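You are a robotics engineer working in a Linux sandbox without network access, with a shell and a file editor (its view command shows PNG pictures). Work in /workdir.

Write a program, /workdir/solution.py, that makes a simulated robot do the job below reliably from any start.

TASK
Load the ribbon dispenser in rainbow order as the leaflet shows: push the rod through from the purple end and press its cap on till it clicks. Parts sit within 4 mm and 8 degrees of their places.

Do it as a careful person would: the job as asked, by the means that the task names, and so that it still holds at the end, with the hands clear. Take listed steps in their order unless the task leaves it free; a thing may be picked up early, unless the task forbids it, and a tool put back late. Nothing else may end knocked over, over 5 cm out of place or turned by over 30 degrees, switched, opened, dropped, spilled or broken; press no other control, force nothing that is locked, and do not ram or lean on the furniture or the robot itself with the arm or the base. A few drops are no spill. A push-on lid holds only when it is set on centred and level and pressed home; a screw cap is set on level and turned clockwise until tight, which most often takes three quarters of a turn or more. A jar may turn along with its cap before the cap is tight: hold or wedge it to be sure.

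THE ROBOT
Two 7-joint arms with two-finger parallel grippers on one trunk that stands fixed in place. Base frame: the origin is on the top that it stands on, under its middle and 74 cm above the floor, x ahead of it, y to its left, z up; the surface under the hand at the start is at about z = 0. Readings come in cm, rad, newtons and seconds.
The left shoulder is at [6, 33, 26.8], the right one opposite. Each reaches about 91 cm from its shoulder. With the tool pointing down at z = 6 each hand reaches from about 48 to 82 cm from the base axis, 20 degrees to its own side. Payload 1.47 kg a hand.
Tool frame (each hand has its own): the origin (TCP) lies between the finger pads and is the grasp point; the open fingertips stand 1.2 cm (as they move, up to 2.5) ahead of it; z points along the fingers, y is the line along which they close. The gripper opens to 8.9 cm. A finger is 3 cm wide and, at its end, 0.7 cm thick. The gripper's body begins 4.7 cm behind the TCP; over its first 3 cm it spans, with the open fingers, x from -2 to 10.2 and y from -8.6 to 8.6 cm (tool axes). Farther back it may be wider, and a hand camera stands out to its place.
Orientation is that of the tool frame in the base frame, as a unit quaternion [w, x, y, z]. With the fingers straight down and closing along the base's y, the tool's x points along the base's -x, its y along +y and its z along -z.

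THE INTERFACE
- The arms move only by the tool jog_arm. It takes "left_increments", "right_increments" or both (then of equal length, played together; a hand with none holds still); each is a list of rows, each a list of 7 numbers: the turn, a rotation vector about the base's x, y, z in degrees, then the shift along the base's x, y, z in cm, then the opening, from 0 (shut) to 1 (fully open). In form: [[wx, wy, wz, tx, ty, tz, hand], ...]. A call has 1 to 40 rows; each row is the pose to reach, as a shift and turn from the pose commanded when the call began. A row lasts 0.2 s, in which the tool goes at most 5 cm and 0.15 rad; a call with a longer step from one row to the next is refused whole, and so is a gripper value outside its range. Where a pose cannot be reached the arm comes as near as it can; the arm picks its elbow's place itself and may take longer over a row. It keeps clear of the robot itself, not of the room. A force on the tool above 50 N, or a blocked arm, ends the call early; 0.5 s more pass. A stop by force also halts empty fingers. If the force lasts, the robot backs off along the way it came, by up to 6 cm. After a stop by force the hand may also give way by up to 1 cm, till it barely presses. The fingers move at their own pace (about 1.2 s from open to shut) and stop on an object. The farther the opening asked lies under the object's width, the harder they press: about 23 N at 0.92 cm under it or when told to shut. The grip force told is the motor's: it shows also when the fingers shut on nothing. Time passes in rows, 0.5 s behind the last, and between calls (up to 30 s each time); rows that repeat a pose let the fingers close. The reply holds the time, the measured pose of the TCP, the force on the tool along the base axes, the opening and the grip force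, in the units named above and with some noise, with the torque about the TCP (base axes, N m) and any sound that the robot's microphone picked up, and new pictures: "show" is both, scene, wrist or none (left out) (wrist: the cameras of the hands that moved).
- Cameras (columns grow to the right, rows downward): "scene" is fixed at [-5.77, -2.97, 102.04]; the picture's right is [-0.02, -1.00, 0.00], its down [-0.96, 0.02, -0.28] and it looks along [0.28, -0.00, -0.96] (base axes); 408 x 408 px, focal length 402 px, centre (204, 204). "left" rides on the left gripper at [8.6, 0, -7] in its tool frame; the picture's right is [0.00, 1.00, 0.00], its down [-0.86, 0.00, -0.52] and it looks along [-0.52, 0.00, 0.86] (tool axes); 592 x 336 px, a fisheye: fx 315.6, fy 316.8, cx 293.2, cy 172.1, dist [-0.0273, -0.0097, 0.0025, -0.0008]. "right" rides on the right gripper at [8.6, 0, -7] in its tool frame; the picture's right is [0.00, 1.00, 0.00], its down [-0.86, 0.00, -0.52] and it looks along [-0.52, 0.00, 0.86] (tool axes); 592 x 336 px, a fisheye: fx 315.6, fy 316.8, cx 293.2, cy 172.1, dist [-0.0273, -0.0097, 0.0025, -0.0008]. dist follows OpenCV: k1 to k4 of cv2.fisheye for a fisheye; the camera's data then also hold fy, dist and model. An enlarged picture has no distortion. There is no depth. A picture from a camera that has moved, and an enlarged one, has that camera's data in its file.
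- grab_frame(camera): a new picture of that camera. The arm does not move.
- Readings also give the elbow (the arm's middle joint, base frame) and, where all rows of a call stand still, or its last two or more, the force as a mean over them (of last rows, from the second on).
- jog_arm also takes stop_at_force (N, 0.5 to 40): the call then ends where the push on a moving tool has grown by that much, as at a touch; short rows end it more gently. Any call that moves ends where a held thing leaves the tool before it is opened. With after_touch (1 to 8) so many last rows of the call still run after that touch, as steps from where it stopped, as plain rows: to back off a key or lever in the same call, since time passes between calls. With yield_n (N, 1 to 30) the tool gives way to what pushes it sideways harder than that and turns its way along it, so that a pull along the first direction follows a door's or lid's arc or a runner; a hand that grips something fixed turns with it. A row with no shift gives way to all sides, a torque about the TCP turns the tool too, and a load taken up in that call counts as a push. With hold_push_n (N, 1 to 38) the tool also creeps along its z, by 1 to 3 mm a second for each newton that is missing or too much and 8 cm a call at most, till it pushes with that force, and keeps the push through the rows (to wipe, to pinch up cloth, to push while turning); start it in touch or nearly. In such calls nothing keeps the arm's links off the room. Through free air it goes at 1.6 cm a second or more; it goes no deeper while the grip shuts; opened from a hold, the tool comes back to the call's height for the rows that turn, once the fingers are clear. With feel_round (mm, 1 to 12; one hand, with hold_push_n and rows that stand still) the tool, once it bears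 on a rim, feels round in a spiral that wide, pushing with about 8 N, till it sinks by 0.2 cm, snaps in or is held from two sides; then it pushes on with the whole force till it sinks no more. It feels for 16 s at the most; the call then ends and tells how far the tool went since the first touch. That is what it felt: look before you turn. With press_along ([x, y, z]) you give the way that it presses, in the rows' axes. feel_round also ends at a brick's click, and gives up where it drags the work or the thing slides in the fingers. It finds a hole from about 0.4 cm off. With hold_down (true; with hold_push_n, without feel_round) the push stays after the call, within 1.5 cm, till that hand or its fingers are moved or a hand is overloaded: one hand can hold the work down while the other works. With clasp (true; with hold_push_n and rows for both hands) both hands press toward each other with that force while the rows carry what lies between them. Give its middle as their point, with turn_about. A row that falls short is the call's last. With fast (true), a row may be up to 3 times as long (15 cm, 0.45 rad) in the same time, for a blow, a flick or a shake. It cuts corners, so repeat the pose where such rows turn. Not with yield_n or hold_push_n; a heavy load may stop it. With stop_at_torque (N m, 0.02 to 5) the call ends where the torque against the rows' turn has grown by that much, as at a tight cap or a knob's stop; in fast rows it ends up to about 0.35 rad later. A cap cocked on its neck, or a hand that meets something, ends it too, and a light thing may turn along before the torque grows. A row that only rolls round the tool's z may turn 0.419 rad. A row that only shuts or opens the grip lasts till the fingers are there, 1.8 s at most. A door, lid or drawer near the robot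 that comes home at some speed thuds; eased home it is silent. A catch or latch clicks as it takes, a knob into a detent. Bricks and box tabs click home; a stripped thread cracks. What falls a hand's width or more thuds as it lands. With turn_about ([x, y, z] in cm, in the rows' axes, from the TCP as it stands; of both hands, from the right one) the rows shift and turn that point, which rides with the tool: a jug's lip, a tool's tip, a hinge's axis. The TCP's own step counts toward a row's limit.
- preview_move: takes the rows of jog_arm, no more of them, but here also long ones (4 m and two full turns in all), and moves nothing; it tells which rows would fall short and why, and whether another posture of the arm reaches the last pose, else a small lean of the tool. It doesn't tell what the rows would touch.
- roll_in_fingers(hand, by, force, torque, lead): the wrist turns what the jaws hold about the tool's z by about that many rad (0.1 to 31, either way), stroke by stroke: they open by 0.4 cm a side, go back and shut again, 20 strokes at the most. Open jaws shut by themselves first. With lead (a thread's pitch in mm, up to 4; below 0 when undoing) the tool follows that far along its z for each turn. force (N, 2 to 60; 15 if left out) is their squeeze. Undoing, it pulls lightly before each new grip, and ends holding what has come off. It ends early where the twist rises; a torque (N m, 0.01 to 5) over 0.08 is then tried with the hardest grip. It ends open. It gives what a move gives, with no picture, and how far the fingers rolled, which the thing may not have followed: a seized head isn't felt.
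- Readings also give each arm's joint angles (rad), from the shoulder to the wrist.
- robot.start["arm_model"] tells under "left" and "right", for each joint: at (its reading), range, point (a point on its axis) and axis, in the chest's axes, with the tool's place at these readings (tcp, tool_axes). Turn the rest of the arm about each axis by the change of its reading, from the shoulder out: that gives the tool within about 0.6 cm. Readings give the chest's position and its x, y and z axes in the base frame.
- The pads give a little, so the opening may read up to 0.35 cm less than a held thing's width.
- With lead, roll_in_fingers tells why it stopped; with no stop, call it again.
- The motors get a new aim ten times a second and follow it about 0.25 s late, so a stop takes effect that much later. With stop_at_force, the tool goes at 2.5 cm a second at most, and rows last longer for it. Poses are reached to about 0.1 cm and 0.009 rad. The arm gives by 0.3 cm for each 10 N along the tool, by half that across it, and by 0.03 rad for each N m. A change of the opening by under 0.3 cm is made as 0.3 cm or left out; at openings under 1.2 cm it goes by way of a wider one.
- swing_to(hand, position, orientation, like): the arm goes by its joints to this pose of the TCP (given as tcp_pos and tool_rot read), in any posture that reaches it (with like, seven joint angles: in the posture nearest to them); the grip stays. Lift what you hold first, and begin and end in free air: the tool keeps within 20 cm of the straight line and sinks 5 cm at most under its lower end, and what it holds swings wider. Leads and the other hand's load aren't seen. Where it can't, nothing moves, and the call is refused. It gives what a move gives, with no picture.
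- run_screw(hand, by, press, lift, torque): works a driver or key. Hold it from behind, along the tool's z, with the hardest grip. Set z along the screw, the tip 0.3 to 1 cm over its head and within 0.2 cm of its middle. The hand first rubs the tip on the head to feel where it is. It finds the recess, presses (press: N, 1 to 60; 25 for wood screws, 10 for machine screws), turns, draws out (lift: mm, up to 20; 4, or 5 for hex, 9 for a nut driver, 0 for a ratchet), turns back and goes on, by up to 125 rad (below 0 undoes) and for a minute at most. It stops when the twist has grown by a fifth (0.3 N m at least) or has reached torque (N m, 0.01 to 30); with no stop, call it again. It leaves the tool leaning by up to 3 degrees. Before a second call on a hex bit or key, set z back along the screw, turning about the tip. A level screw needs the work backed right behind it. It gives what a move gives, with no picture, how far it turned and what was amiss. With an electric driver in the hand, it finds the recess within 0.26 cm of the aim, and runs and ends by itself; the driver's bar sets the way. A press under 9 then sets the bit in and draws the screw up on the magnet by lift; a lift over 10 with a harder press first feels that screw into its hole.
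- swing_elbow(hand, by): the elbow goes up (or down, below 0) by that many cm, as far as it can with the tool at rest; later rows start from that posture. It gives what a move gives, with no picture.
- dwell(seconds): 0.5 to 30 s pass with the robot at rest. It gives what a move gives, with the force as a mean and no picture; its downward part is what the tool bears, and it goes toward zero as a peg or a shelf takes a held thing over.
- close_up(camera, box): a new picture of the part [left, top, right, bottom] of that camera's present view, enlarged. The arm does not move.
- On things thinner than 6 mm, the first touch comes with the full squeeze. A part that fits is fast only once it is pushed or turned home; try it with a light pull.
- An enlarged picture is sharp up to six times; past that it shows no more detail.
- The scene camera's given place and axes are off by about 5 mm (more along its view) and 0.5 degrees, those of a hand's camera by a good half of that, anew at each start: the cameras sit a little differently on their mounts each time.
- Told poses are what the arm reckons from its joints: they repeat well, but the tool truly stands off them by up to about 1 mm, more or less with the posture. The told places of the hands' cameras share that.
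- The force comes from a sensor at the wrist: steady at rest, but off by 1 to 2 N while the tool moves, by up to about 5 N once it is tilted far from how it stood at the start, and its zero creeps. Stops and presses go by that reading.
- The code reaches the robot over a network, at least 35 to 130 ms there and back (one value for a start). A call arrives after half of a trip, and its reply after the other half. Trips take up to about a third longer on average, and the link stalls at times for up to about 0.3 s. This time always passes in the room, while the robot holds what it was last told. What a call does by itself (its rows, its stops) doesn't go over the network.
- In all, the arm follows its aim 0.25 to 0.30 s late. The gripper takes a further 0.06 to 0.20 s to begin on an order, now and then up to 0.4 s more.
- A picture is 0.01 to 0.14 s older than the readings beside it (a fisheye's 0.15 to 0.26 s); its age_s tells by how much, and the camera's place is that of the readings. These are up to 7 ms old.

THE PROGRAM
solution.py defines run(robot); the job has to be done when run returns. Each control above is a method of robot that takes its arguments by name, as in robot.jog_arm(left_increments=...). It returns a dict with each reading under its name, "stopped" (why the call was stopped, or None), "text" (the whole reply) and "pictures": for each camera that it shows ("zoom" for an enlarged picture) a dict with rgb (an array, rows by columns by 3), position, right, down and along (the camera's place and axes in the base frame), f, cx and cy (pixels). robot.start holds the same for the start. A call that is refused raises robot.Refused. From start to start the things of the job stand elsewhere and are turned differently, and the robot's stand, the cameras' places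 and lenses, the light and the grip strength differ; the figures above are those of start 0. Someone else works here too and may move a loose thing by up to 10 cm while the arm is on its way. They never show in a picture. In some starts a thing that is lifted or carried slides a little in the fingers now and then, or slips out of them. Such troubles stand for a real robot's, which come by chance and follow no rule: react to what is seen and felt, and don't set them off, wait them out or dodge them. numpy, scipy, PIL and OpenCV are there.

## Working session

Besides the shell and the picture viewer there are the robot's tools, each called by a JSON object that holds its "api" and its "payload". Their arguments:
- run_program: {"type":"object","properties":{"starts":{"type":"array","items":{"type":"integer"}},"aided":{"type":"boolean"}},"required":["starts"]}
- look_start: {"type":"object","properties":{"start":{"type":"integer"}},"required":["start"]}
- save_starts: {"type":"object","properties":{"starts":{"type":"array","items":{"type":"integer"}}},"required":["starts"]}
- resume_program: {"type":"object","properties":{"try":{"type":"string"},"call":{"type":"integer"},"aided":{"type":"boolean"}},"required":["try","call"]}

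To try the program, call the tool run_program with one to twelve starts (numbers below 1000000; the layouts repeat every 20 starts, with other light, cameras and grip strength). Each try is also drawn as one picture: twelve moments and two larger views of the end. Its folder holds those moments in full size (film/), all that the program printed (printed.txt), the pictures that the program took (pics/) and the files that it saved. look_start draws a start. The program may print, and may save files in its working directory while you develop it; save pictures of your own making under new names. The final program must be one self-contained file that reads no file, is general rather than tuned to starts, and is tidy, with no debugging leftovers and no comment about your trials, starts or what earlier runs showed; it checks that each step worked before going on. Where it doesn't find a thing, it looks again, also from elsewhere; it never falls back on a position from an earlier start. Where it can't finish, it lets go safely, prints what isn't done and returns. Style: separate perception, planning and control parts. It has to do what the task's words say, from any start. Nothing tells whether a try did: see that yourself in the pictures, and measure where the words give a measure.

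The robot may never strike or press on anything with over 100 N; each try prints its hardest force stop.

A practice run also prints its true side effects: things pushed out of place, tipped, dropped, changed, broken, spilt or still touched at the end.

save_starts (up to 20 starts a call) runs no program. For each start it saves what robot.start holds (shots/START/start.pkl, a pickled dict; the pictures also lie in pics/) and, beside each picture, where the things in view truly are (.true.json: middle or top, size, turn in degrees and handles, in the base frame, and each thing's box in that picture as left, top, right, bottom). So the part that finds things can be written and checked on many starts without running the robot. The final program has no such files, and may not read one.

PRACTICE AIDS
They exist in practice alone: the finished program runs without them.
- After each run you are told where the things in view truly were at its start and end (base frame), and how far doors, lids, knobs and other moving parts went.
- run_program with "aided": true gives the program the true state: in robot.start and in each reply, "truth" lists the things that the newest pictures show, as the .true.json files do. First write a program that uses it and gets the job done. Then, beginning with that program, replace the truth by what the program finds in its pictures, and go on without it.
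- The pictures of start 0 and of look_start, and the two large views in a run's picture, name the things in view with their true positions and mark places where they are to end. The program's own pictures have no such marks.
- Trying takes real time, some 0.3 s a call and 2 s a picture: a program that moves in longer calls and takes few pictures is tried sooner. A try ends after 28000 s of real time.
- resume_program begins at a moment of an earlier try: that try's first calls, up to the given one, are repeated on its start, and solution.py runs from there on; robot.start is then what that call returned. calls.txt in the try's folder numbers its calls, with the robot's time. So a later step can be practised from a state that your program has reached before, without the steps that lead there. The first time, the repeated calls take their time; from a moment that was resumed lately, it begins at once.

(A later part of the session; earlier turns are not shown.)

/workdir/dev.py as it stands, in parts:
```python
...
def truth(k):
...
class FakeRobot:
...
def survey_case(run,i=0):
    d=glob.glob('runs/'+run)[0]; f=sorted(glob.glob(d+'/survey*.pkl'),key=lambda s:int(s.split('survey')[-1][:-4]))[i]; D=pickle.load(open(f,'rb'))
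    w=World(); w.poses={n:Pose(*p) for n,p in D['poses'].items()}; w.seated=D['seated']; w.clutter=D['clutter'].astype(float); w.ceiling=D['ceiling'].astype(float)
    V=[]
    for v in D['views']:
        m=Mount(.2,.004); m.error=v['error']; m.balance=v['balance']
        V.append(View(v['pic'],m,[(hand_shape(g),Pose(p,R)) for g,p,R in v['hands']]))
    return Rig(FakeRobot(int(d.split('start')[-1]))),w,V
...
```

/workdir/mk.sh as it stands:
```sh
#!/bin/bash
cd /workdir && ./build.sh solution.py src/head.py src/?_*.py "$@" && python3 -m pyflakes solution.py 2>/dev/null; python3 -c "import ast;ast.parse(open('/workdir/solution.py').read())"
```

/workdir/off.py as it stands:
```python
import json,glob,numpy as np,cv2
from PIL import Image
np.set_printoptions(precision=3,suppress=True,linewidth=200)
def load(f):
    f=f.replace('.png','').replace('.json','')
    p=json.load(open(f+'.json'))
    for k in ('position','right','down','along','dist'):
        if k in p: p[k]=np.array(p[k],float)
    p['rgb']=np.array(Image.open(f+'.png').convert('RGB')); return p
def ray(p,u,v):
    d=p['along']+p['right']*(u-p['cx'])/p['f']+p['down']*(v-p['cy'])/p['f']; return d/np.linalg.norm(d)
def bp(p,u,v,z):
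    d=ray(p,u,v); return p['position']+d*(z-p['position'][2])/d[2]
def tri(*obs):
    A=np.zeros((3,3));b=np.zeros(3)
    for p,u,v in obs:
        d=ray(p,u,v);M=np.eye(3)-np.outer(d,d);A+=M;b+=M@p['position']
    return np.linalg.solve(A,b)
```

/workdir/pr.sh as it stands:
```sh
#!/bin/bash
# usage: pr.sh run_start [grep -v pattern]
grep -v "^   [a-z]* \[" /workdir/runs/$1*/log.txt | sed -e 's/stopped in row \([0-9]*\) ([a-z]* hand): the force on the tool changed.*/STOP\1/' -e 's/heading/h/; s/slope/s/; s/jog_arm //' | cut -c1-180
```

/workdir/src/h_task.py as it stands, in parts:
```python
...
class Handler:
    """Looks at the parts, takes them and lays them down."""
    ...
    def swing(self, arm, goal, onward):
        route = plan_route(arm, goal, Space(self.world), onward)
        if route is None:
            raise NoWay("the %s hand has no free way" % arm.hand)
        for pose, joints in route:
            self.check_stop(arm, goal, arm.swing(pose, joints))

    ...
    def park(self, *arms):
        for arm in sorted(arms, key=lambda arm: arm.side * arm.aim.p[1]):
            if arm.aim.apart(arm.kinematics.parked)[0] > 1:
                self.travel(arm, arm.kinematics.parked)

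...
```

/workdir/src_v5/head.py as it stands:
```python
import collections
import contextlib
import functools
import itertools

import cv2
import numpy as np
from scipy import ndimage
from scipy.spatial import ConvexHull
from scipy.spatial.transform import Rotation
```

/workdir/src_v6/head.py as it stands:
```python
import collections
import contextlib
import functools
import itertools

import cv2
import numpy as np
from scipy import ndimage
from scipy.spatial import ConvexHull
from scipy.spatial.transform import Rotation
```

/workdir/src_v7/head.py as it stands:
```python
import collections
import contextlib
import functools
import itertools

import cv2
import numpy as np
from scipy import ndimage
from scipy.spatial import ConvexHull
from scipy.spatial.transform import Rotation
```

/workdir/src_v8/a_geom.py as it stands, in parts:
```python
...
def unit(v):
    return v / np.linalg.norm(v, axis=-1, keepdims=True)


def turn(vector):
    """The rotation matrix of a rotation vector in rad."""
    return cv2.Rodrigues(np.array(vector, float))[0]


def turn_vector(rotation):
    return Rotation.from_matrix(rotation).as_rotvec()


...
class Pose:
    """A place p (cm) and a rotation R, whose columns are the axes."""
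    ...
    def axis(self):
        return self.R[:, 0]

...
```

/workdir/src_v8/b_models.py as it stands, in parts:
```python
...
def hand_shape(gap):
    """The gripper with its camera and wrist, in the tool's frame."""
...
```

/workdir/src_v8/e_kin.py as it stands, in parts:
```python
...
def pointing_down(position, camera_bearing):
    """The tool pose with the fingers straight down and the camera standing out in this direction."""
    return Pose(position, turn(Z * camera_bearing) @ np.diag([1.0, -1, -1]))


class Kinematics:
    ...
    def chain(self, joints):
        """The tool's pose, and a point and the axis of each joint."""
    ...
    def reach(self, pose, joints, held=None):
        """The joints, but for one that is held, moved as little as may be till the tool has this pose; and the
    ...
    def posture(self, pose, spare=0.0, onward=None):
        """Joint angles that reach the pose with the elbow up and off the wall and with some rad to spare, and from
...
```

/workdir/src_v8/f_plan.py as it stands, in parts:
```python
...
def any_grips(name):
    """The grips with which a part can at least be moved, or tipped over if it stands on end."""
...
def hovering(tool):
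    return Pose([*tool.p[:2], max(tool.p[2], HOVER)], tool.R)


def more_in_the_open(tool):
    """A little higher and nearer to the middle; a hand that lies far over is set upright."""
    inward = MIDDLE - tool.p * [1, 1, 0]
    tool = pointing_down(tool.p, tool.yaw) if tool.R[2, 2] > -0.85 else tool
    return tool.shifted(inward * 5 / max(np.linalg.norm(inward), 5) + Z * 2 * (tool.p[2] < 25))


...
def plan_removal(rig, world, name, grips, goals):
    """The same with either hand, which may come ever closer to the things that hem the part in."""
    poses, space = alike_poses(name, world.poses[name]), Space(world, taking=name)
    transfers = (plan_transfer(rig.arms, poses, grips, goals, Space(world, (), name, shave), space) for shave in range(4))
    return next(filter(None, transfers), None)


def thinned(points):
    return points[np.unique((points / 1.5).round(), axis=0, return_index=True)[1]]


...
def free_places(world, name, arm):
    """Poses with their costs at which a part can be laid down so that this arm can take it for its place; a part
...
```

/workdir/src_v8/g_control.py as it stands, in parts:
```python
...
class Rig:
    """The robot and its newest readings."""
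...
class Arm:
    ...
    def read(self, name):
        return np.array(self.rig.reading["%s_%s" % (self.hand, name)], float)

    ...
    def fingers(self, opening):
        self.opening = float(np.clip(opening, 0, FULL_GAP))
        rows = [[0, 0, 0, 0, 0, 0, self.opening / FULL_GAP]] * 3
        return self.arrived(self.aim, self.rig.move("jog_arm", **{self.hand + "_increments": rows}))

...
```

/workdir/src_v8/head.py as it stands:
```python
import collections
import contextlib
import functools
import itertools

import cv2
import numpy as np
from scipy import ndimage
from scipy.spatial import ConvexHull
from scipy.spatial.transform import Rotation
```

View /workdir/v/m.png

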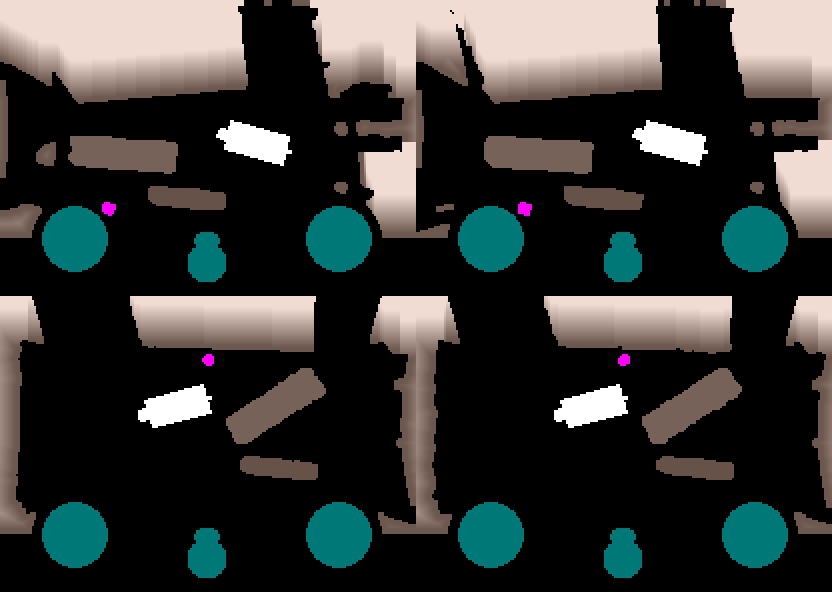

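```bash
cd /workdir; cat p1.py; python3 - <<'E'
exec(open('/workdir/dev.py').read())
for k in range(20):
    P,T=truth(k); print(k,P['cap'],'|',P['rod'],'|',P['cradle'])
E
ls -d runs/*start9 runs/*start29 runs/*start49 runs/*start69 2>/dev/null
```

```text
exec(open('dev.py').read())
def load_world(k):
    P,H,C=pickle.load(open('v/world%d.pkl'%k,'rb')); w=World(); w.poses={n:Pose(*p) for n,p in P.items()}; w.clutter=H; w.ceiling=C
    T,_=truth(k); w.poses['cap']=T['cap']
    return w
def gd(t):
    if t is None: return 'NONE'
    g=t.grip
    return '%s(%.1f,w%.1f,c%.1f)'%(t.arm.hand[0],g.tool.p[0],g.width,g.cost)
if __name__=='__main__':
  for k in [int(a) for a in sys.argv[1:]]:
    t0=time.time(); rig=Rig(FakeRobot(k)); w=load_world(k); out=[]
    if workable(rig,w): out.append('stay')
    else:
        goals=work_places(rig,w)
        t=plan_removal(rig,w,'cradle',working_grips('cradle'),goals)
        out.append('cradle %s n%d %.0fs'%(gd(t),len(goals),time.time()-t0))
        if t: w.poses['cradle']=t.goal; out.append('%.0f,%.0f,%.0f room %.1f %.1f'%(*t.goal.p[:2],np.degrees(t.goal.yaw),*[sp.room(t.goal(p)) for sp,p in work_needs(w)]))
        else: print(k,out); continue
    c=w.poses['cradle']; ex=c(work_needs(w)[1][1])
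    pickle.dump((c.p,c.R,ex),open('v/plan%d.pkl'%k,'wb')); o=''
    for n in ('red','blue','orange','green','yellow'):
        sp=Space(w,['cradle'],n)
        t=plan_transfer(rig.arms,[w.poses[n],w.poses[n]*END_FOR_END],working_grips(n,w.seated),[(0,c*home(n))],Space(w,taking=n),sp)
        o+=gd(t)[0]; w.seat(n)
    out.append(o)
    for n,arm in crew(rig,c).items():
        sp=Space(w,taking=n)
        t=plan_transfer([arm],[w.poses[n]],working_grips(n),[(0,c*STARTS[n])],sp,sp)
        if t: out.append(n+' ok')
        else:
            goals=free_places(w,n,arm)
            t=plan_removal(rig,w,n,any_grips(n),goals)
            out.append(n+' reloc %d '%len(goals)+gd(t))
        w.seat(n)
    print(k,round(time.time()-t0),' | '.join(out),flush=True)
0 [30.80 6.40 1.20] heading -91.0 slope 0.0 | [21.97 -25.66 2.00] heading 84.0 slope 0.0 | [12.10 -6.50 0.00] heading 72.0 slope 0.0
1 [20.90 17.40 1.20] heading -83.0 slope 0.0 | [10.09 -2.52 2.00] heading 66.0 slope 0.0 | [34.50 -12.40 0.00] heading -1.0 slope 0.0
2 [35.80 29.80 1.20] heading -109.0 slope 0.0 | [16.52 7.00 2.00] heading 88.0 slope 0.0 | [34.20 16.40 0.00] heading -94.0 slope 0.0
3 [24.40 13.30 1.20] heading -78.0 slope 0.0 | [15.01 -8.49 2.00] heading 93.0 slope 0.0 | [36.70 -25.40 0.00] heading -141.0 slope 0.0
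4 [24.60 21.30 1.20] heading -89.0 slope 0.0 | [23.80 -8.20 2.00] heading 90.0 slope 0.0 | [34.30 17.60 0.00] heading -98.0 slope 0.0
5 [26.80 6.80 1.20] heading -95.0 slope 0.0 | [11.52 0.75 2.00] heading 50.0 slope 0.0 | [34.50 8.90 0.00] heading 83.0 slope 0.0
6 [19.00 20.10 1.20] heading -78.0 slope 0.0 | [12.70 -1.93 2.00] heading 57.0 slope 0.0 | [29.60 2.10 0.00] heading 88.0 slope 0.0
7 [31.20 15.50 1.20] heading -97.0 slope 0.0 | [20.28 -3.45 2.00] heading 56.0 slope 0.0 | [38.00 -17.80 0.00] heading -15.0 slope 0.0
8 [30.20 24.20 1.20] heading -79.0 slope 0.0 | [32.05 -21.08 2.00] heading 86.0 slope 0.0 | [33.30 7.20 0.00] heading -90.0 slope 0.0
9 [13.80 24.80 1.20] heading -107.0 slope 0.0 | [15.57 -2.86 2.00] heading 84.0 slope 0.0 | [26.20 -17.70 0.00] heading 122.0 slope 0.0
10 [20.30 20.40 1.20] heading -84.0 slope 0.0 | [24.18 -15.29 2.00] heading 106.0 slope 0.0 | [21.70 10.20 0.00] heading 178.0 slope 0.0
11 [31.90 15.80 1.20] heading -63.0 slope 0.0 | [16.02 -9.90 2.00] heading 77.0 slope 0.0 | [33.50 -8.70 0.00] heading -72.0 slope 0.0
12 [12.60 -5.00 1.20] heading -65.0 slope 0.0 | [21.97 -14.16 2.00] heading 84.0 slope 0.0 | [34.40 22.20 0.00] heading 174.0 slope 0.0
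13 [18.70 18.00 1.20] heading -100.0 slope 0.0 | [16.90 -6.42 2.00] heading 82.0 slope 0.0 | [33.80 -18.80 0.00] heading -22.0 slope 0.0
14 [25.10 8.30 1.20] heading -69.0 slope 0.0 | [17.54 -13.11 2.00] heading 108.0 slope 0.0 | [27.30 -5.60 0.00] heading -96.0 slope 0.0
15 [32.50 25.10 1.20] heading -120.0 slope 0.0 | [28.06 0.47 2.00] heading 128.0 slope 0.0 | [34.80 -18.90 0.00] heading 91.0 slope 0.0
16 [27.60 -4.90 1.20] heading -59.0 slope 0.0 | [31.15 -28.08 2.00] heading 94.0 slope 0.0 | [12.90 -9.50 0.00] heading -69.0 slope 0.0
17 [15.00 14.00 1.20] heading -53.0 slope 0.0 | [16.50 -13.82 2.00] heading 70.0 slope 0.0 | [27.60 11.20 0.00] heading -175.0 slope 0.0
18 [21.00 0.40 1.20] heading -71.0 slope 0.0 | [16.11 -23.70 2.00] heading 58.0 slope 0.0 | [41.50 15.10 0.00] heading -172.0 slope 0.0
19 [22.80 20.00 1.20] heading -67.0 slope 0.0 | [26.54 -10.84 2.00] heading 83.0 slope 0.0 | [13.00 8.70 0.00] heading 3.0 slope 0.0
runs/006_start9
runs/021_start9
runs/025_start9
```

```bash
cd /workdir; for r in 021_start9 025_start9; do ./pr.sh $r | grep -v "^  fit" | sed -n '/press_cap/,$p' | head -20; done; ./pr.sh 038_start109 | sed -n '/#256 cpu147 press_cap/,/#276/p'; python3 - <<'E'
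import cv2,numpy as np
d='/workdir/runs/038_start109/pics/'
a=[cv2.resize(cv2.imread(d+f+'.png'),(400,400)) for f in ('298_zoom','300_zoom','306_zoom')]
b=cv2.resize(cv2.imread(d+'013_left.png')[:200,:300],(1200,800),interpolation=cv2.INTER_CUBIC)
cv2.imwrite('/workdir/v/m.png',np.vstack([np.hstack(a),b]))
E
```

```text
#263 cpu135 press_cap 
#263 cpu138 approach cap right c1.0 -> [44.00 -16.00 1.21] h 90.0 s 0.0
Trouble: swing_to was refused: it found no way there; nothing moved.
#291 cpu144 survey 6
  seated ('red', 'orange', 'yellow', 'green', 'blue', 'rod') missing []
#291 cpu186 place_cradle 
#291 cpu186 press_cap 
#291 cpu189 approach cap right c1.0 -> [44.00 -16.00 1.21] h 90.0 s 0.0
Trouble: swing_to was refused: it found no way there; nothing moved.
Not done: cap
#264 cpu140 press_cap 
#264 cpu142 approach cap left c0.9 -> [16.00 -12.00 1.21] h 90.0 s 0.0
   #274 t469 left p[14.82 24.49  3.17] f[-0.3  0.1  0.5] gap 4.19  
#278 cpu144 lay_down left 
   #282 t485 left p[ 15.31 -11.94   3.6 ] f[-0.1  0.1 -0.1] gap 2.59  
   #283 t487 left p[ 15.3  -11.96   3.26] f[-0.4  0.1  0.4] gap 2.59 STOP6
#283 cpu146 let_go left
#286 cpu147 approach cap right c0.0 -> [26.99 -23.27 4.07] h 75.2 s 0.3
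   #297 t509 right p[ 15.96 -12.66   3.04] f[ 0.4  0.  -0.4] gap 4.03  
   #310 t530 left p[33.12  0.02  5.67] f[-0.4  0.   0.2] gap 0.00  
   #311 t532 left p[32.84 -1.04  5.69] f[-0.4  0.2  0.2] gap 0.00  
   #314 t538 right p[ 26.81 -24.07   6.1 ] f[ 0.4  0.2 -0.5] gap 2.40  
   #317 t544 right p[ 27.6  -21.16   6.06] f[ 0.3 -0.8 -0.4] gap 2.40  
   #318 both [32.87 -0.98  5.66] f[-0.3  4.6  2.1] [ 27.55 -21.14   6.02] f[-1.  -6.6  1.3]  
   #319 both [32.87 -0.99  5.66] f[0.8 6.8 2.8] [ 27.51 -21.13   5.97] f[-0.2 -9.8  0.8]  
   #320 both [32.88 -0.99  5.66] f[1.2 8.7 3.2] [ 27.48 -21.09   5.93] f[ -1.9 -15.3   3. ]  
   #321 both [32.9  -1.    5.66] f[ 0.9 12.4  4.8] [ 27.48 -21.06   5.9 ] f[ -3.3 -17.6   4.7]  
   #322 both [32.88 -1.08  5.66] f[ 2.  13.9  5.1] [ 27.51 -21.03   5.93] f[ -2.7 -20.9   5.6] {'heard': 'snap'} 
   #323 both [32.91 -1.06  5.66] f[-0.3  3.1  1.2] [ 27.49 -21.04   5.91] f[ 1.5 -4.1  0. ]  
#324 cpu151 let_go right
#256 cpu147 press_cap 
#256 cpu150 approach cap right c0.0 -> [36.00 2.00 1.21] h 90.0 s 0.0
  fit125 #260 cap [13.92 24.75 1.14] h -107.1 s 0.0 moved [-0.17  0.22  0.15] sup [0.88] end 1 0.39
  fit126 #262 cap [14.08 24.93 1.36] h -107.2 s -0.0 moved [-0.22  0.1   0.22] sup [0.56] end 1 0.30
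  fit127 #262 cap [14.08 24.93 1.36] h -107.2 s -0.0 moved [0.12 0.02 0.04] sup [0.56] end 1 0.30
  fit128 #262 cap [13.88 24.24 1.10] h -107.2 s -0.5 moved [-0.01  0.12 -0.04] sup [0.12] end 1 0.64
  fit129 #262 cap [14.08 24.93 1.36] h -107.2 s -0.0 moved [0.28 0.1  0.22] sup [0.55] end 1 0.30
  fit130 #262 cap [14.47 24.45 1.22] h -104.8 s -0.1 moved [0.13 0.02 0.08] sup [0.04] end 1 0.55
  fit131 #262 cap [13.45 24.91 1.10] h -108.1 s -0.5 moved [-0.01  0.11 -0.03] sup [0.05] end 1 0.73
   #264 t478 right p[13.6  23.25  3.4 ] f[-1.2 -1.   0.5] gap 3.99  
  fit132 #268 cap [14.09 24.72 10.29] h -106.0 s -0.2 moved [ 0.15  0.03 -0.15] sup [0.5] end 1 0.43
  fit133 #268 cap [14.09 24.72 10.29] h -106.0 s -0.2 moved [-0.03  0.03  0.01] sup [0.5] end 1 0.43
  fit134 #268 cap [14.10 24.73 10.05] h -106.6 s 10.0 moved [0.48 0.04 0.1 ] sup [0.68] end 1 0.43
  fit135 #268 cap [14.09 24.72 10.29] h -106.0 s -0.3 moved [-0.19  0.03 -0.64] sup [0.5] end 1 0.43
  fit136 #268 cap [14.09 24.72 10.29] h -106.0 s -0.2 moved [-0.34  0.03  0.19] sup [0.5] end 1 0.43
  fit137 #268 cap [14.09 24.72 10.29] h -106.0 s -0.2 moved [ 0.64  0.03 -0.49] sup [0.5] end 1 0.43
#268 cpu152 lay_down right 
  fit138 #271 cap [35.96 1.98 10.63] h 90.5 s -9.8 moved [-0.01  0.04  0.23] sup [0.49] end 1 0.24
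  fit139 #271 cap [35.95 1.95 10.41] h 90.1 s 0.1 moved [0.3  0.05 0.01] sup [0.6] end 1 0.24
  fit140 #271 cap [35.92 2.02 10.49] h 88.6 s -3.8 moved [0.45 0.08 0.52] sup [0.22] end 1 0.24
  fit141 #271 cap [35.96 2.04 10.62] h 90.5 s -9.4 moved [-0.37  0.05 -0.2 ] sup [0.39] end 1 0.23
  fit142 #271 cap [35.96 2.00 10.63] h 90.5 s -9.8 moved [-0.42  0.04  0.66] sup [0.48] end 1 0.24
  fit143 #271 cap [35.96 1.98 10.63] h 90.5 s -9.8 moved [ 0.41  0.04 -0.19] sup [0.48] end 1 0.24
   #272 t493 right p[36.07  4.03  4.05] f[ 2.   0.3 -0.4] gap 2.41  
   #273 t496 right p[36.14  4.05  3.31] f[2.  0.2 0.3] gap 2.41 STOP12
#273 cpu153 let_go right
  fit144 #276 cap [36.00 1.93 1.18] h 90.4 s 0.1 moved [-0.07  0.   -0.03] sup [0.88] end 1 0.25
```

View /workdir/v/m.png

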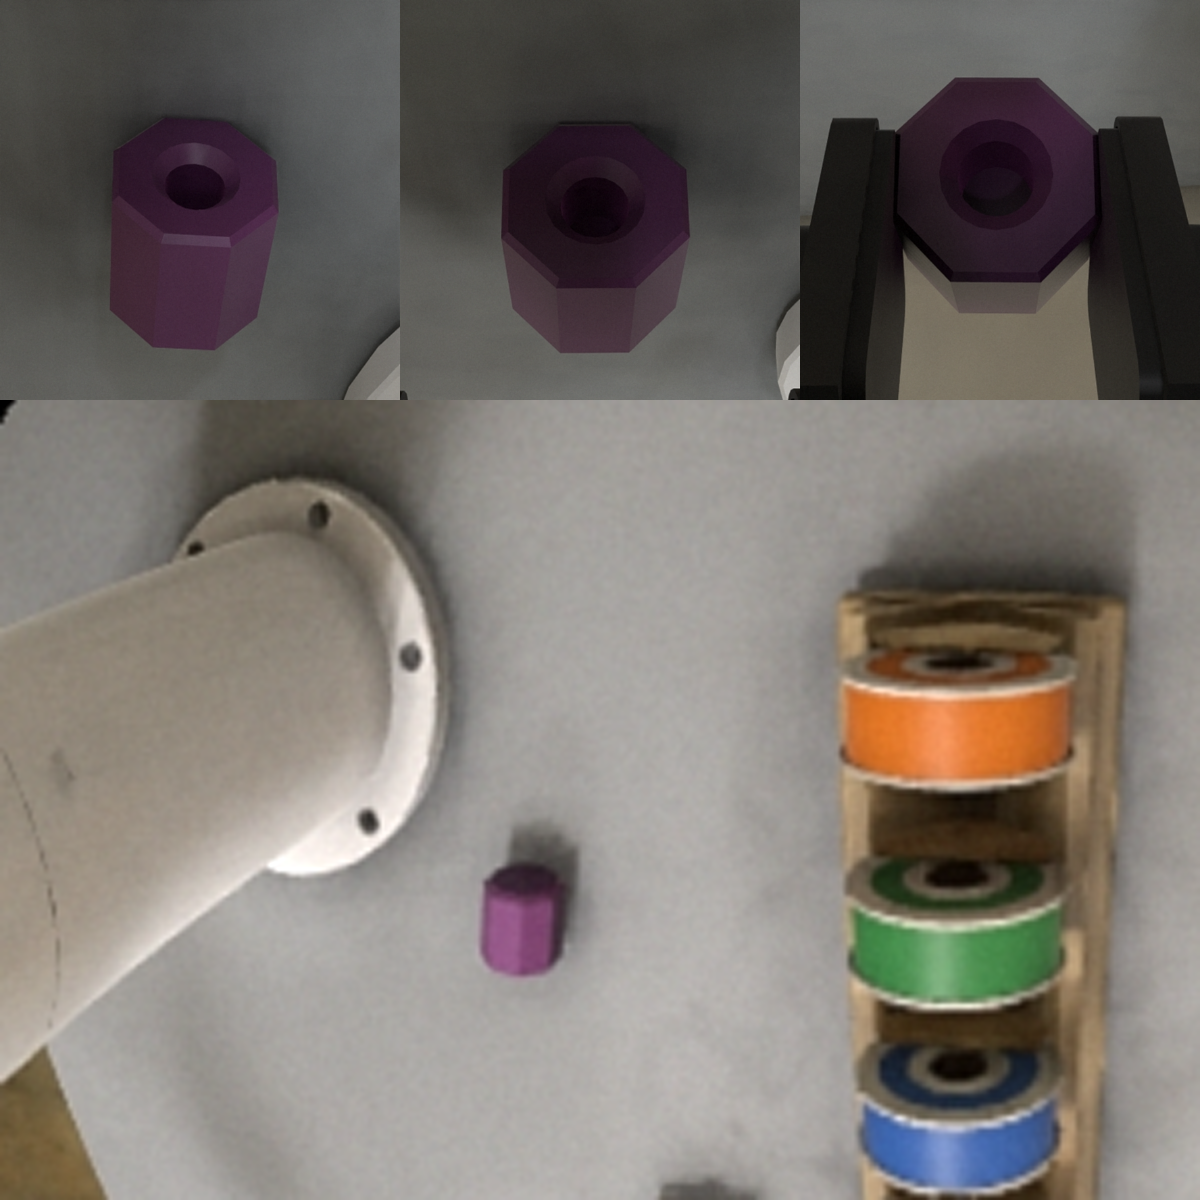

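```bash
cd /workdir; cat > q15.py <<'E'
exec(open('dev.py').read())
rig,w,V=survey_case('038_start100',3)
class A(Arm):
    pose=None; joints=None; gap=2.4
for a in rig.arms:
    a.__class__=A; a.pose=a.aim=a.kinematics.parked; a.joints=a.kinematics.parked_joints
print(w.poses)
tr=plan_removal(rig,w,'cap',any_grips('cap'),free_places(w,'cap',rig.right))
S=hovering(tr.pose*tr.grip.tool); T=hovering(tr.goal*tr.grip.tool); arm=tr.arm; K=arm.kinematics
print(arm.hand,S,S.R[:,2],T,T.R[:,2]); a,b=K.posture(S),K.posture(T); print(a,b,K.limits.T)
for q in np.linspace(a,b,9): P=K.chain(q)[0]; print(P,P.R[:,2])
O=more_in_the_open(S); q=a
for s in np.linspace(0,1,8):
    P=Pose(S.p+(O.p-S.p)*s,turn(turn_vector(O.R@S.R.T)*s)@S.R); q,_=K.reach(P,q); print(q)
E
python3 q15.py
```

```text
{'cradle': [38.18 7.40 -0.17] heading 104.8 slope -0.0, 'cap': [25.95 1.86 1.12] heading -77.3 slope -89.8}
left [24.65 3.18 12.50] heading 134.6 slope -35.2 [ 0.403 -0.412 -0.817] [28.30 3.02 12.50] heading 30.0 slope 55.0 [ 0.709  0.41  -0.574]
[ 0.28  -0.404  0.5    2.828 -1.815 -0.19  -1.25 ] [ 1.406  0.125  0.     2.399 -0.935  1.264  2.538] [[-2.994 -1.965 -2.994  0.75  -2.994 -1.598 -2.75 ]
 [ 2.994  1.999  2.994  3.099  2.994  3.047  2.75 ]]
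[24.69 3.19 12.49] heading 134.6 slope -35.3 [ 0.404 -0.413 -0.817]
[27.18 0.70 13.63] heading 173.1 slope -34.8 [ 0.494 -0.395 -0.774]
[29.19 -1.01 14.28] heading -152.3 slope -24.8 [ 0.57  -0.344 -0.746]
[30.66 -1.95 14.40] heading -123.3 slope -9.8 [ 0.631 -0.263 -0.73 ]
[31.53 -2.14 14.05] heading -96.8 slope 5.9 [ 0.676 -0.156 -0.721]
[31.74 -1.64 13.44] heading -70.0 slope 20.6 [ 0.704 -0.028 -0.709]
[31.25 -0.53 12.80] heading -41.6 slope 33.9 [ 0.718  0.114 -0.686]
[30.09 1.07 12.42] heading -9.7 slope 46.0 [ 0.719  0.263 -0.643]
[28.29 3.02 12.51] heading 30.1 slope 55.0 [ 0.709  0.409 -0.574]
[ 0.28  -0.404  0.5    2.828 -1.815 -0.19  -1.25 ]
[-0.267 -0.517  0.992  2.681 -1.944 -0.468 -1.043]
[-0.479 -0.524  1.179  2.539 -2.104 -0.583 -0.865]
[-0.673 -0.545  1.342  2.413 -2.195 -0.699 -0.764]
[-0.851 -0.582  1.484  2.293 -2.25  -0.817 -0.702]
[-1.008 -0.634  1.599  2.174 -2.283 -0.939 -0.663]
[-1.144 -0.696  1.69   2.056 -2.304 -1.061 -0.636]
[-1.265 -0.762  1.763  1.934 -2.319 -1.181 -0.612]
```

```bash
cd /workdir; cat > t_swing.py <<'E'
import pickle
def run(robot):
    h=Handler(robot); h.park(*h.rig.arms); rng=np.random.default_rng(1); out=[]
    for arm in h.rig.arms:
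        K=arm.kinematics; n=0; arm.fingers(2.4)
        while n<170:
            T=Pose([rng.uniform(20,38),rng.uniform(-14,14),15],pointing_down([0,0,0],rng.uniform(-np.pi,np.pi)).R@turn(Y*np.radians(rng.choice([0,20,-20,35,-35,35,-35,55,-55]))))
            q=K.posture(T)
            if q is None: continue
            a=arm.joints
            pts=thinned(hand_shape(2.4).points); sw=np.array([K.chain(x)[0](pts) for x in np.linspace(a,q,20)])
            if n and (sw[...,2].min()<9 or sw[...,0].max()>54 or sw[...,0].min()<10): continue
            n+=1
            try: st=arm.swing(T,q); out.append((arm.hand,a,q,arm.joints,st or 'ok',h.rig.reading['time']))
            except NoWay as e: out.append((arm.hand,a,q,None,str(e),0))
        try: arm.swing(K.parked,K.parked_joints)
        except NoWay:
            for y in range(12):
                T=pointing_down([30,0,22],y*np.pi/6); q=K.posture(T)
                try:
                    if q is not None: arm.swing(T,q); arm.swing(K.parked,K.parked_joints); break
                except NoWay: pass
    pickle.dump(out,open('swings.pkl','wb'))
E
./mk.sh t_swing.py
```

```text
(no output)
```

{"api": "run_program", "payload": {"starts": [2], "aided": true}}

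```text
start 2: the program ran to its end; ended at 1072 s after 348 calls; force stops 0; side effects: none; picture: runs/039_start2/film.png
truly, at the start (base frame, cm): dispenser cradle middle [34.2, 16.4, 2.9], turned -94.0 degrees; red ribbon spool middle [45.0, 10.6, 4.2], turned -4.0 degrees; orange ribbon spool middle [45.9, 26.2, 4.2], turned -4.0 degrees; yellow ribbon spool middle [44.6, 5.4, 4.2], turned -4.0 degrees; green ribbon spool middle [45.6, 21.0, 4.2], turned -4.0 degrees; blue ribbon spool middle [45.3, 15.8, 4.2], turned -4.0 degrees; wooden rod middle [16.8, 14.9, 2.0], turned 88.0 degrees; purple end cap middle [35.8, 29.8, 1.2], turned 71.0 degrees; leaflet middle [62.7, 10.6, 13.3], turned -90.0 degrees; spool rest middle [45.3, 15.8, 1.8], turned -94.0 degrees; rod rest middle [16.8, 14.5, 1.1], turned -92.0 degrees; letter a block middle [43.5, -28.8, 1.4], turned -87.0 degrees
truly, at the end (base frame, cm): dispenser cradle middle [34.2, 16.4, 2.9], turned -94.0 degrees; red ribbon spool middle [45.0, 10.6, 4.2], turned -4.0 degrees; orange ribbon spool middle [45.9, 26.2, 4.2], turned -4.0 degrees; yellow ribbon spool middle [44.6, 5.4, 4.2], turned -4.0 degrees; green ribbon spool middle [45.6, 21.0, 4.2], turned -4.0 degrees; blue ribbon spool middle [45.3, 15.8, 4.2], turned -4.0 degrees; wooden rod middle [16.8, 14.9, 2.0], turned 88.0 degrees; purple end cap middle [35.8, 29.8, 1.2], turned 71.0 degrees; leaflet middle [60.9, -47.0, 13.3], turned -90.0 degrees; letter k block middle [43.5, -39.2, 1.4], turned -90.0 degrees; letter o block middle [43.9, -34.0, 1.4], turned -94.0 degrees; letter a block middle [43.5, -28.8, 1.4], turned -87.0 degrees; stamp mount middle [33.5, -47.0, 2.0], turned -90.0 degrees; spool rest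 middle [45.3, 15.8, 1.8], turned -94.0 degrees; thumb nut middle [29.0, -28.5, 0.6], turned 0.0 degrees; metal frame middle [23.7, -47.0, 1.4], turned -90.0 degrees
```

```bash
cd /workdir; cat > q16.py <<'E'
exec(open('dev.py').read())
np.set_printoptions(precision=2)
rig=Rig(FakeRobot(2)); R=pickle.load(open('runs/039_start2/swings.pkl','rb'))
print(collections.Counter(r[4][:70] for r in R))
rows=[]
for hand,a,q,got,st,t in R:
    K=getattr(rig,hand).kinematics; Q=np.linspace(a,q,30); C=[K.chain(x) for x in Q]; P=np.array([c[0].p for c in C])
    u=unit(P[-1]-P[0]); s=np.clip((P-P[0])@u,0,np.linalg.norm(P[-1]-P[0])); dev=np.linalg.norm(P-P[0]-s[:,None]*u,axis=1).max(); sink=min(P[0,2],P[-1,2])-P[:,2].min()
    cam=[np.linalg.norm(np.linspace(c[1][3],c[1][5],10)[:,None]-c[0]([(9,0,-9),(11,0,-12)]),axis=2).min() for c in C]
    rows.append((st=='ok',hand,dev,sink,min(cam),cam[0],cam[-1],np.abs(q-a).max(),None if got is None else np.abs(got-q).max(),a,q))
for r in rows:
    if not r[0] or r[8]>0.15: print(r[0],r[1][0],'dev %.1f sink %.1f cam %.1f %.1f %.1f dq %.1f'%r[2:8],r[8] and round(r[8],2),r[9],r[10])
ok=np.array([r[2:9] for r in rows if r[0]]); print(np.percentile(ok,[0,5,50,95,100],axis=0))
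E
python3 q16.py
```

```text
Counter({'ok': 338, 'swing_to was refused: it found no way there; nothing moved': 2})
True l dev 3.6 sink 0.0 cam 14.8 20.4 14.8 dq 1.4 0.17 [ 0.12 -0.59  0.48  2.84  1.08  1.03  1.1 ] [ 1.18  0.05  0.    2.2  -0.31  1.12  2.38]
True l dev 2.3 sink 0.0 cam 14.9 14.9 21.2 dq 3.2 0.19 [ 0.34 -0.39  0.22  2.86  1.38  1.04 -2.36] [ 0.9  -0.07  0.    2.34  0.34  1.07  0.85]
True l dev 0.7 sink 0.2 cam 22.1 22.1 22.4 dq 0.5 0.26 [ 0.55 -0.12  0.01  2.43  0.37  1.35  0.48] [1.04 0.05 0.   2.18 0.1  1.24 0.22]
True l dev 5.5 sink 3.2 cam 15.8 20.2 15.8 dq 1.6 0.33 [ 1.1  -0.1   0.07  2.48 -0.85  0.84 -1.14] [ 0.47 -0.01  0.    2.36  0.74  1.   -2.14]
True l dev 0.5 sink 0.0 cam 13.7 13.7 19.4 dq 1.3 0.2 [ 0.92 -0.26  0.31  2.67  0.35  0.4   2.7 ] [ 1.15 -0.06  0.    2.35  0.    0.85  1.35]
True l dev 2.3 sink 1.7 cam 16.9 16.9 17.3 dq 1.3 0.18 [ 0.71  0.29  0.07  2.01  0.78  0.89 -1.9 ] [ 1.21 -0.03  0.    2.38 -0.49  0.64 -1.82]
False l dev 6.8 sink 0.0 cam 19.3 22.2 19.3 dq 1.3 None [0.41 0.06 0.12 2.22 0.3  1.41 0.41] [-0.04 -1.23  0.75  3.07  1.36  1.36  1.37]
True l dev 6.1 sink 0.0 cam 19.2 19.2 20.3 dq 0.8 0.16 [ 0.29 -0.76  0.74  2.84  1.    0.9  -1.4 ] [ 1.01  0.06  0.    2.42  1.01  0.1  -1.13]
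False l dev 2.2 sink 0.6 cam 20.3 20.3 20.9 dq 2.0 None [ 0.85  0.06  0.16  2.42  0.98  0.1  -1.11] [ 0.09 -0.68  0.25  3.07  1.54  0.94  0.94]
True l dev 4.4 sink 0.2 cam 20.3 20.3 22.1 dq 1.6 0.2 [ 0.85  0.06  0.16  2.42  0.98  0.1  -1.11] [1.2  0.   0.   2.27 0.   0.86 0.49]
True r dev 4.1 sink 1.7 cam 15.3 15.3 19.7 dq 1.3 0.24 [ 0.82 -0.1  -0.01  2.38  0.36  1.05 -2.24] [ 1.16  0.01  0.    2.38 -0.93  0.72 -1.28]
True r dev 5.2 sink 1.4 cam 19.0 22.5 19.0 dq 1.3 0.17 [ 0.88 -0.06  0.1   2.35 -0.09  1.45 -0.13] [ 1.05  0.09  0.    2.3  -0.98  0.58 -1.43]
True r dev 2.2 sink 0.3 cam 19.1 19.1 22.3 dq 1.7 0.18 [ 0.88  0.09  0.17  2.3  -1.    0.58 -1.42] [ 0.99 -0.06  0.    2.35 -0.    0.85  0.32]
True r dev 1.3 sink 0.8 cam 15.3 15.3 20.9 dq 3.2 0.24 [ 0.46 -0.32 -0.01  2.66  0.66  1.1  -2.26] [ 1.08 -0.05  0.    2.34 -0.    0.85  0.97]
True r dev 0.4 sink 0.3 cam 13.7 17.6 13.7 dq 4.5 0.2 [ 0.83  0.05  0.1   2.22 -0.01  0.87 -1.76] [ 0.94 -0.08  0.    2.34 -0.19  1.19  2.7 ]
True r dev 2.6 sink 1.5 cam 20.6 20.6 21.5 dq 1.8 0.15 [0.72 0.28 0.02 1.99 0.7  1.07 1.05] [ 0.88  0.09  0.    2.16 -0.3   1.13 -0.75]
[[ 0.06  0.    9.13  9.37  9.13  0.17  0.  ]
 [ 0.29  0.   12.65 13.61 13.61  0.5   0.01]
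 [ 1.65  0.35 15.79 19.14 19.19  1.7   0.03]
 [ 6.89  2.41 22.14 22.48 22.48  4.47  0.14]
 [23.59  3.16 22.49 22.52 22.52  5.41  0.33]]
```

```bash
cd /workdir; cat > t_swing.py <<'E'
np.set_printoptions(precision=2,suppress=True,linewidth=200)
def run(robot):
    class S:
        def __init__(s,r): s._r=r; s.start=dict(r.start); s.start['pictures']={h:r.grab_frame(camera=h)['pictures'][h] for h in ('left','right')}
        def __getattr__(s,k): return getattr(s._r,k)
    h=Handler(S(robot)); arm=h.rig.left; K=arm.kinematics; print(arm.pose,arm.joints,arm.read('elbow'),K.posture(arm.pose))
    a=arm.joints; S0=arm.pose
    T=Pose([28.3,3.02,12.5],pointing_down([0,0,0],np.radians(30)).R@turn(Y*np.radians(55)))
    if T.axis[2]<0: T=Pose(T.p,pointing_down([0,0,0],np.radians(30)).R@turn(-Y*np.radians(55)))
    for G in (T,pointing_down(T.p,np.radians(30)),pointing_down(T.p+Z*8,np.radians(30)),pointing_down(S0.p+Z*3,S0.yaw),K.parked):
        q=K.posture(G); P=np.array([K.chain(x)[0].p for x in np.linspace(a,q,20)])
        try: arm.swing(G,q); print('ok',G,q,arm.joints,P[:,2].min()); break
        except NoWay as e: print('no',G,q,P[:,2].min())
    if G is not T:
        try: arm.swing(T,K.posture(T)); print('then ok',arm.joints)
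        except NoWay as e: print('then no')
E
./mk.sh t_swing.py; sed -n 326,336p runs/038_start100/calls.txt
```

```text
326 590.7 s close_up
327 591.9 s jog_arm
328 594.3 s jog_arm
329 596.1 s jog_arm
330 597.5 s jog_arm
331 599.3 s jog_arm
332 599.4 s close_up
333 603.0 s jog_arm
334 606.6 s swing_to
335 607.6 s jog_arm
336 607.7 s close_up
```

{"api": "resume_program", "payload": {"try": "038_start100", "call": 332}}

```text
start 100: the program crashed; ended at 600 s after 5 calls; force stops 0; side effects: ribbon cap is still touched; picture: runs/040_start100/film.png
truly, at the start (base frame, cm): dispenser cradle middle [12.1, -6.5, 2.9], turned 72.0 degrees; red ribbon spool middle [40.8, -21.3, 4.2], turned 33.0 degrees; orange ribbon spool middle [32.4, -8.1, 4.2], turned 33.0 degrees; yellow ribbon spool middle [43.7, -25.6, 4.2], turned 33.0 degrees; green ribbon spool middle [35.2, -12.5, 4.2], turned 33.0 degrees; blue ribbon spool middle [38.0, -16.9, 4.2], turned 33.0 degrees; wooden rod middle [22.8, -17.8, 2.0], turned 84.0 degrees; purple end cap middle [30.8, 6.4, 1.2], turned 89.0 degrees; leaflet middle [62.0, -5.7, 13.3], turned -92.0 degrees; spool rest middle [38.0, -16.9, 1.8], turned -57.0 degrees; letter a block middle [43.5, -48.8, 1.4], turned -87.0 degrees; letter o block middle [43.9, -54.0, 1.4], turned -94.0 degrees; letter k block middle [43.5, -59.2, 1.4], turned -90.0 degrees; thumb nut middle [29.0, -48.5, 0.6], turned 0.0 degrees; leaflet middle [60.9, -67.0, 13.3], turned -90.0 degrees; stamp mount middle [33.5, -67.0, 2.0], turned -90.0 degrees
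truly, at the end (base frame, cm): dispenser cradle middle [38.2, 7.5, 2.9], turned 105.0 degrees; red ribbon spool middle [39.5, 2.6, 4.2], turned 8.0 degrees; orange ribbon spool middle [38.8, 5.0, 4.2], turned 6.0 degrees; yellow ribbon spool middle [38.1, 7.6, 4.2], turned 149.0 degrees; green ribbon spool middle [37.5, 10.1, 4.2], turned 165.0 degrees; blue ribbon spool middle [36.8, 12.5, 4.2], turned -120.0 degrees; wooden rod middle [38.0, 8.1, 4.1], turned -165.0 degrees; purple end cap middle [26.0, 2.1, 10.5], turned -180.0 degrees; rod rest middle [22.8, -18.1, 1.1], turned -96.0 degrees; spool rest middle [38.1, -16.9, 1.8], turned -57.0 degrees; letter a block middle [43.5, -48.8, 1.4], turned -87.0 degrees; letter o block middle [43.9, -54.0, 1.4], turned -94.0 degrees; thumb nut middle [29.0, -48.5, 0.6], turned 0.0 degrees; letter k block middle [43.5, -59.2, 1.4], turned -90.0 degrees; leaflet middle [62.0, -5.7, 13.3], turned -92.0 degrees; leaflet middle [60.9, -67.0, 13.3], turned -90.0 degrees
[24.72 3.38 12.54] heading 134.9 slope -35.2 [ 0.2  -0.43  0.58  2.82 -1.83 -0.22 -1.21] [-2.69 31.79 55.21] [ 0.01 -0.52  0.75  2.86 -1.63 -0.33 -1.38]
no [28.30 3.02 12.50] heading 30.0 slope 55.0 [ 1.41  0.13  0.    2.4  -0.93  1.26  2.54] 12.445426885715143
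no [28.30 3.02 12.50] heading 30.0 slope 0.0 [ 0.93 -0.16  0.    2.54 -0.    0.76  1.46] 12.49616273688717
no [28.30 3.02 20.50] heading 30.0 slope 0.0 [ 0.67 -0.3   0.25  2.41  0.09  1.03  1.38] 12.553945636019847
Traceback (most recent call last):
  File "solution.py", line 1818, in run
    q=K.posture(G); P=np.array([K.chain(x)[0].p for x in np.linspace(a,q,20)])
                                                         ~~~~~~~~~~~^^^^^^^^
TypeError: unsupported operand type(s) for -: 'NoneType' and 'float'
```

```bash
cd /workdir; cat > t_swing.py <<'E'
np.set_printoptions(precision=2,suppress=True,linewidth=200)
def run(robot):
    class S:
        def __init__(s,r): s._r=r; s.start=dict(r.start); s.start['pictures']={h:r.grab_frame(camera=h)['pictures'][h] for h in ('left','right')}
        def __getattr__(s,k): return getattr(s._r,k)
    h=Handler(S(robot)); arm=h.rig.left; K=arm.kinematics; print(arm.pose,arm.joints)
    a=arm.joints; S0=arm.pose; arm.opening=1.2
    G=pointing_down([28.3,3.02,20.5],np.radians(30)); q=K.posture(G)
    for share in (0.05,0.1,0.2,0.3,0.4,0.5,0.6,0.8,1.0):
        x=a+(q-a)*share; P=K.chain(x)[0]
        try: arm.swing(P,x); print('ok',share,P,x,arm.joints)
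        except NoWay as e: print('no',share,P,x)
E
./mk.sh t_swing.py
```

```text
(no output)
```

{"api": "resume_program", "payload": {"try": "038_start100", "call": 332}}

```text
start 100: the program ran to its end; ended at 610 s after 11 calls; force stops 0; side effects: ribbon cap is still touched; picture: runs/041_start100/film.png
truly, at the start (base frame, cm): dispenser cradle middle [12.1, -6.5, 2.9], turned 72.0 degrees; red ribbon spool middle [40.8, -21.3, 4.2], turned 33.0 degrees; orange ribbon spool middle [32.4, -8.1, 4.2], turned 33.0 degrees; yellow ribbon spool middle [43.7, -25.6, 4.2], turned 33.0 degrees; green ribbon spool middle [35.2, -12.5, 4.2], turned 33.0 degrees; blue ribbon spool middle [38.0, -16.9, 4.2], turned 33.0 degrees; wooden rod middle [22.8, -17.8, 2.0], turned 84.0 degrees; purple end cap middle [30.8, 6.4, 1.2], turned 89.0 degrees; leaflet middle [62.0, -5.7, 13.3], turned -92.0 degrees; spool rest middle [38.0, -16.9, 1.8], turned -57.0 degrees; letter a block middle [43.5, -48.8, 1.4], turned -87.0 degrees; letter o block middle [43.9, -54.0, 1.4], turned -94.0 degrees; letter k block middle [43.5, -59.2, 1.4], turned -90.0 degrees; thumb nut middle [29.0, -48.5, 0.6], turned 0.0 degrees; leaflet middle [60.9, -67.0, 13.3], turned -90.0 degrees; stamp mount middle [33.5, -67.0, 2.0], turned -90.0 degrees
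truly, at the end (base frame, cm): dispenser cradle middle [38.2, 7.5, 2.9], turned 105.0 degrees; red ribbon spool middle [39.5, 2.6, 4.2], turned 8.0 degrees; orange ribbon spool middle [38.8, 5.0, 4.2], turned 6.0 degrees; yellow ribbon spool middle [38.1, 7.6, 4.2], turned 149.0 degrees; green ribbon spool middle [37.5, 10.1, 4.2], turned 165.0 degrees; blue ribbon spool middle [36.8, 12.5, 4.2], turned -120.0 degrees; wooden rod middle [38.0, 8.1, 4.1], turned -165.0 degrees; purple end cap middle [28.1, 2.9, 17.5], turned 81.0 degrees; rod rest middle [22.8, -18.1, 1.1], turned -96.0 degrees; spool rest middle [38.1, -16.9, 1.8], turned -57.0 degrees; letter a block middle [43.5, -48.8, 1.4], turned -87.0 degrees; letter o block middle [43.9, -54.0, 1.4], turned -94.0 degrees; leaflet middle [62.0, -5.7, 13.3], turned -92.0 degrees; thumb nut middle [29.0, -48.5, 0.6], turned 0.0 degrees; letter k block middle [43.5, -59.2, 1.4], turned -90.0 degrees; leaflet middle [60.9, -67.0, 13.3], turned -90.0 degrees
[24.71 3.38 12.54] heading 134.7 slope -35.2 [ 0.2  -0.43  0.58  2.82 -1.83 -0.22 -1.21]
ok 0.05 [26.72 2.16 13.97] heading 150.6 slope -37.8 [ 0.22 -0.43  0.57  2.8  -1.74 -0.16 -1.08] [ 0.16 -0.45  0.63  2.8  -1.72 -0.19 -1.08]
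ok 0.1 [28.65 1.23 15.37] heading 167.3 slope -38.4 [ 0.24 -0.42  0.55  2.78 -1.64 -0.1  -0.95] [ 0.26 -0.42  0.54  2.78 -1.63 -0.09 -0.96]
ok 0.2 [32.20 0.26 17.99] heading -160.8 slope -32.9 [ 0.29 -0.41  0.52  2.74 -1.45  0.03 -0.69] [ 0.3  -0.41  0.51  2.74 -1.46  0.03 -0.68]
ok 0.3 [35.13 0.28 20.11] heading -134.3 slope -20.8 [ 0.34 -0.39  0.48  2.7  -1.26  0.15 -0.43] [ 0.34 -0.39  0.48  2.7  -1.24  0.15 -0.45]
ok 0.4 [37.26 1.02 21.54] heading -112.0 slope -5.9 [ 0.38 -0.38  0.45  2.66 -1.06  0.28 -0.17] [ 0.38 -0.38  0.45  2.66 -1.05  0.27 -0.18]
ok 0.5 [38.43 2.14 22.22] heading -90.2 slope 8.5 [ 0.43 -0.37  0.42  2.62 -0.87  0.4   0.09] [ 0.42 -0.37  0.42  2.62 -0.87  0.39  0.08]
ok 0.6 [38.51 3.28 22.21] heading -66.2 slope 19.3 [ 0.48 -0.36  0.38  2.58 -0.68  0.53  0.35] [ 0.47 -0.36  0.39  2.58 -0.67  0.52  0.34]
ok 0.8 [35.35 4.44 21.03] heading -13.4 slope 20.1 [ 0.57 -0.33  0.32  2.49 -0.3   0.78  0.86] [ 0.56 -0.33  0.32  2.5  -0.29  0.78  0.85]
ok 1.0 [28.31 3.02 20.48] heading 30.0 slope -0.0 [ 0.67 -0.3   0.25  2.41  0.09  1.03  1.38] [ 0.64 -0.3   0.27  2.41  0.09  1.03  1.38]
```

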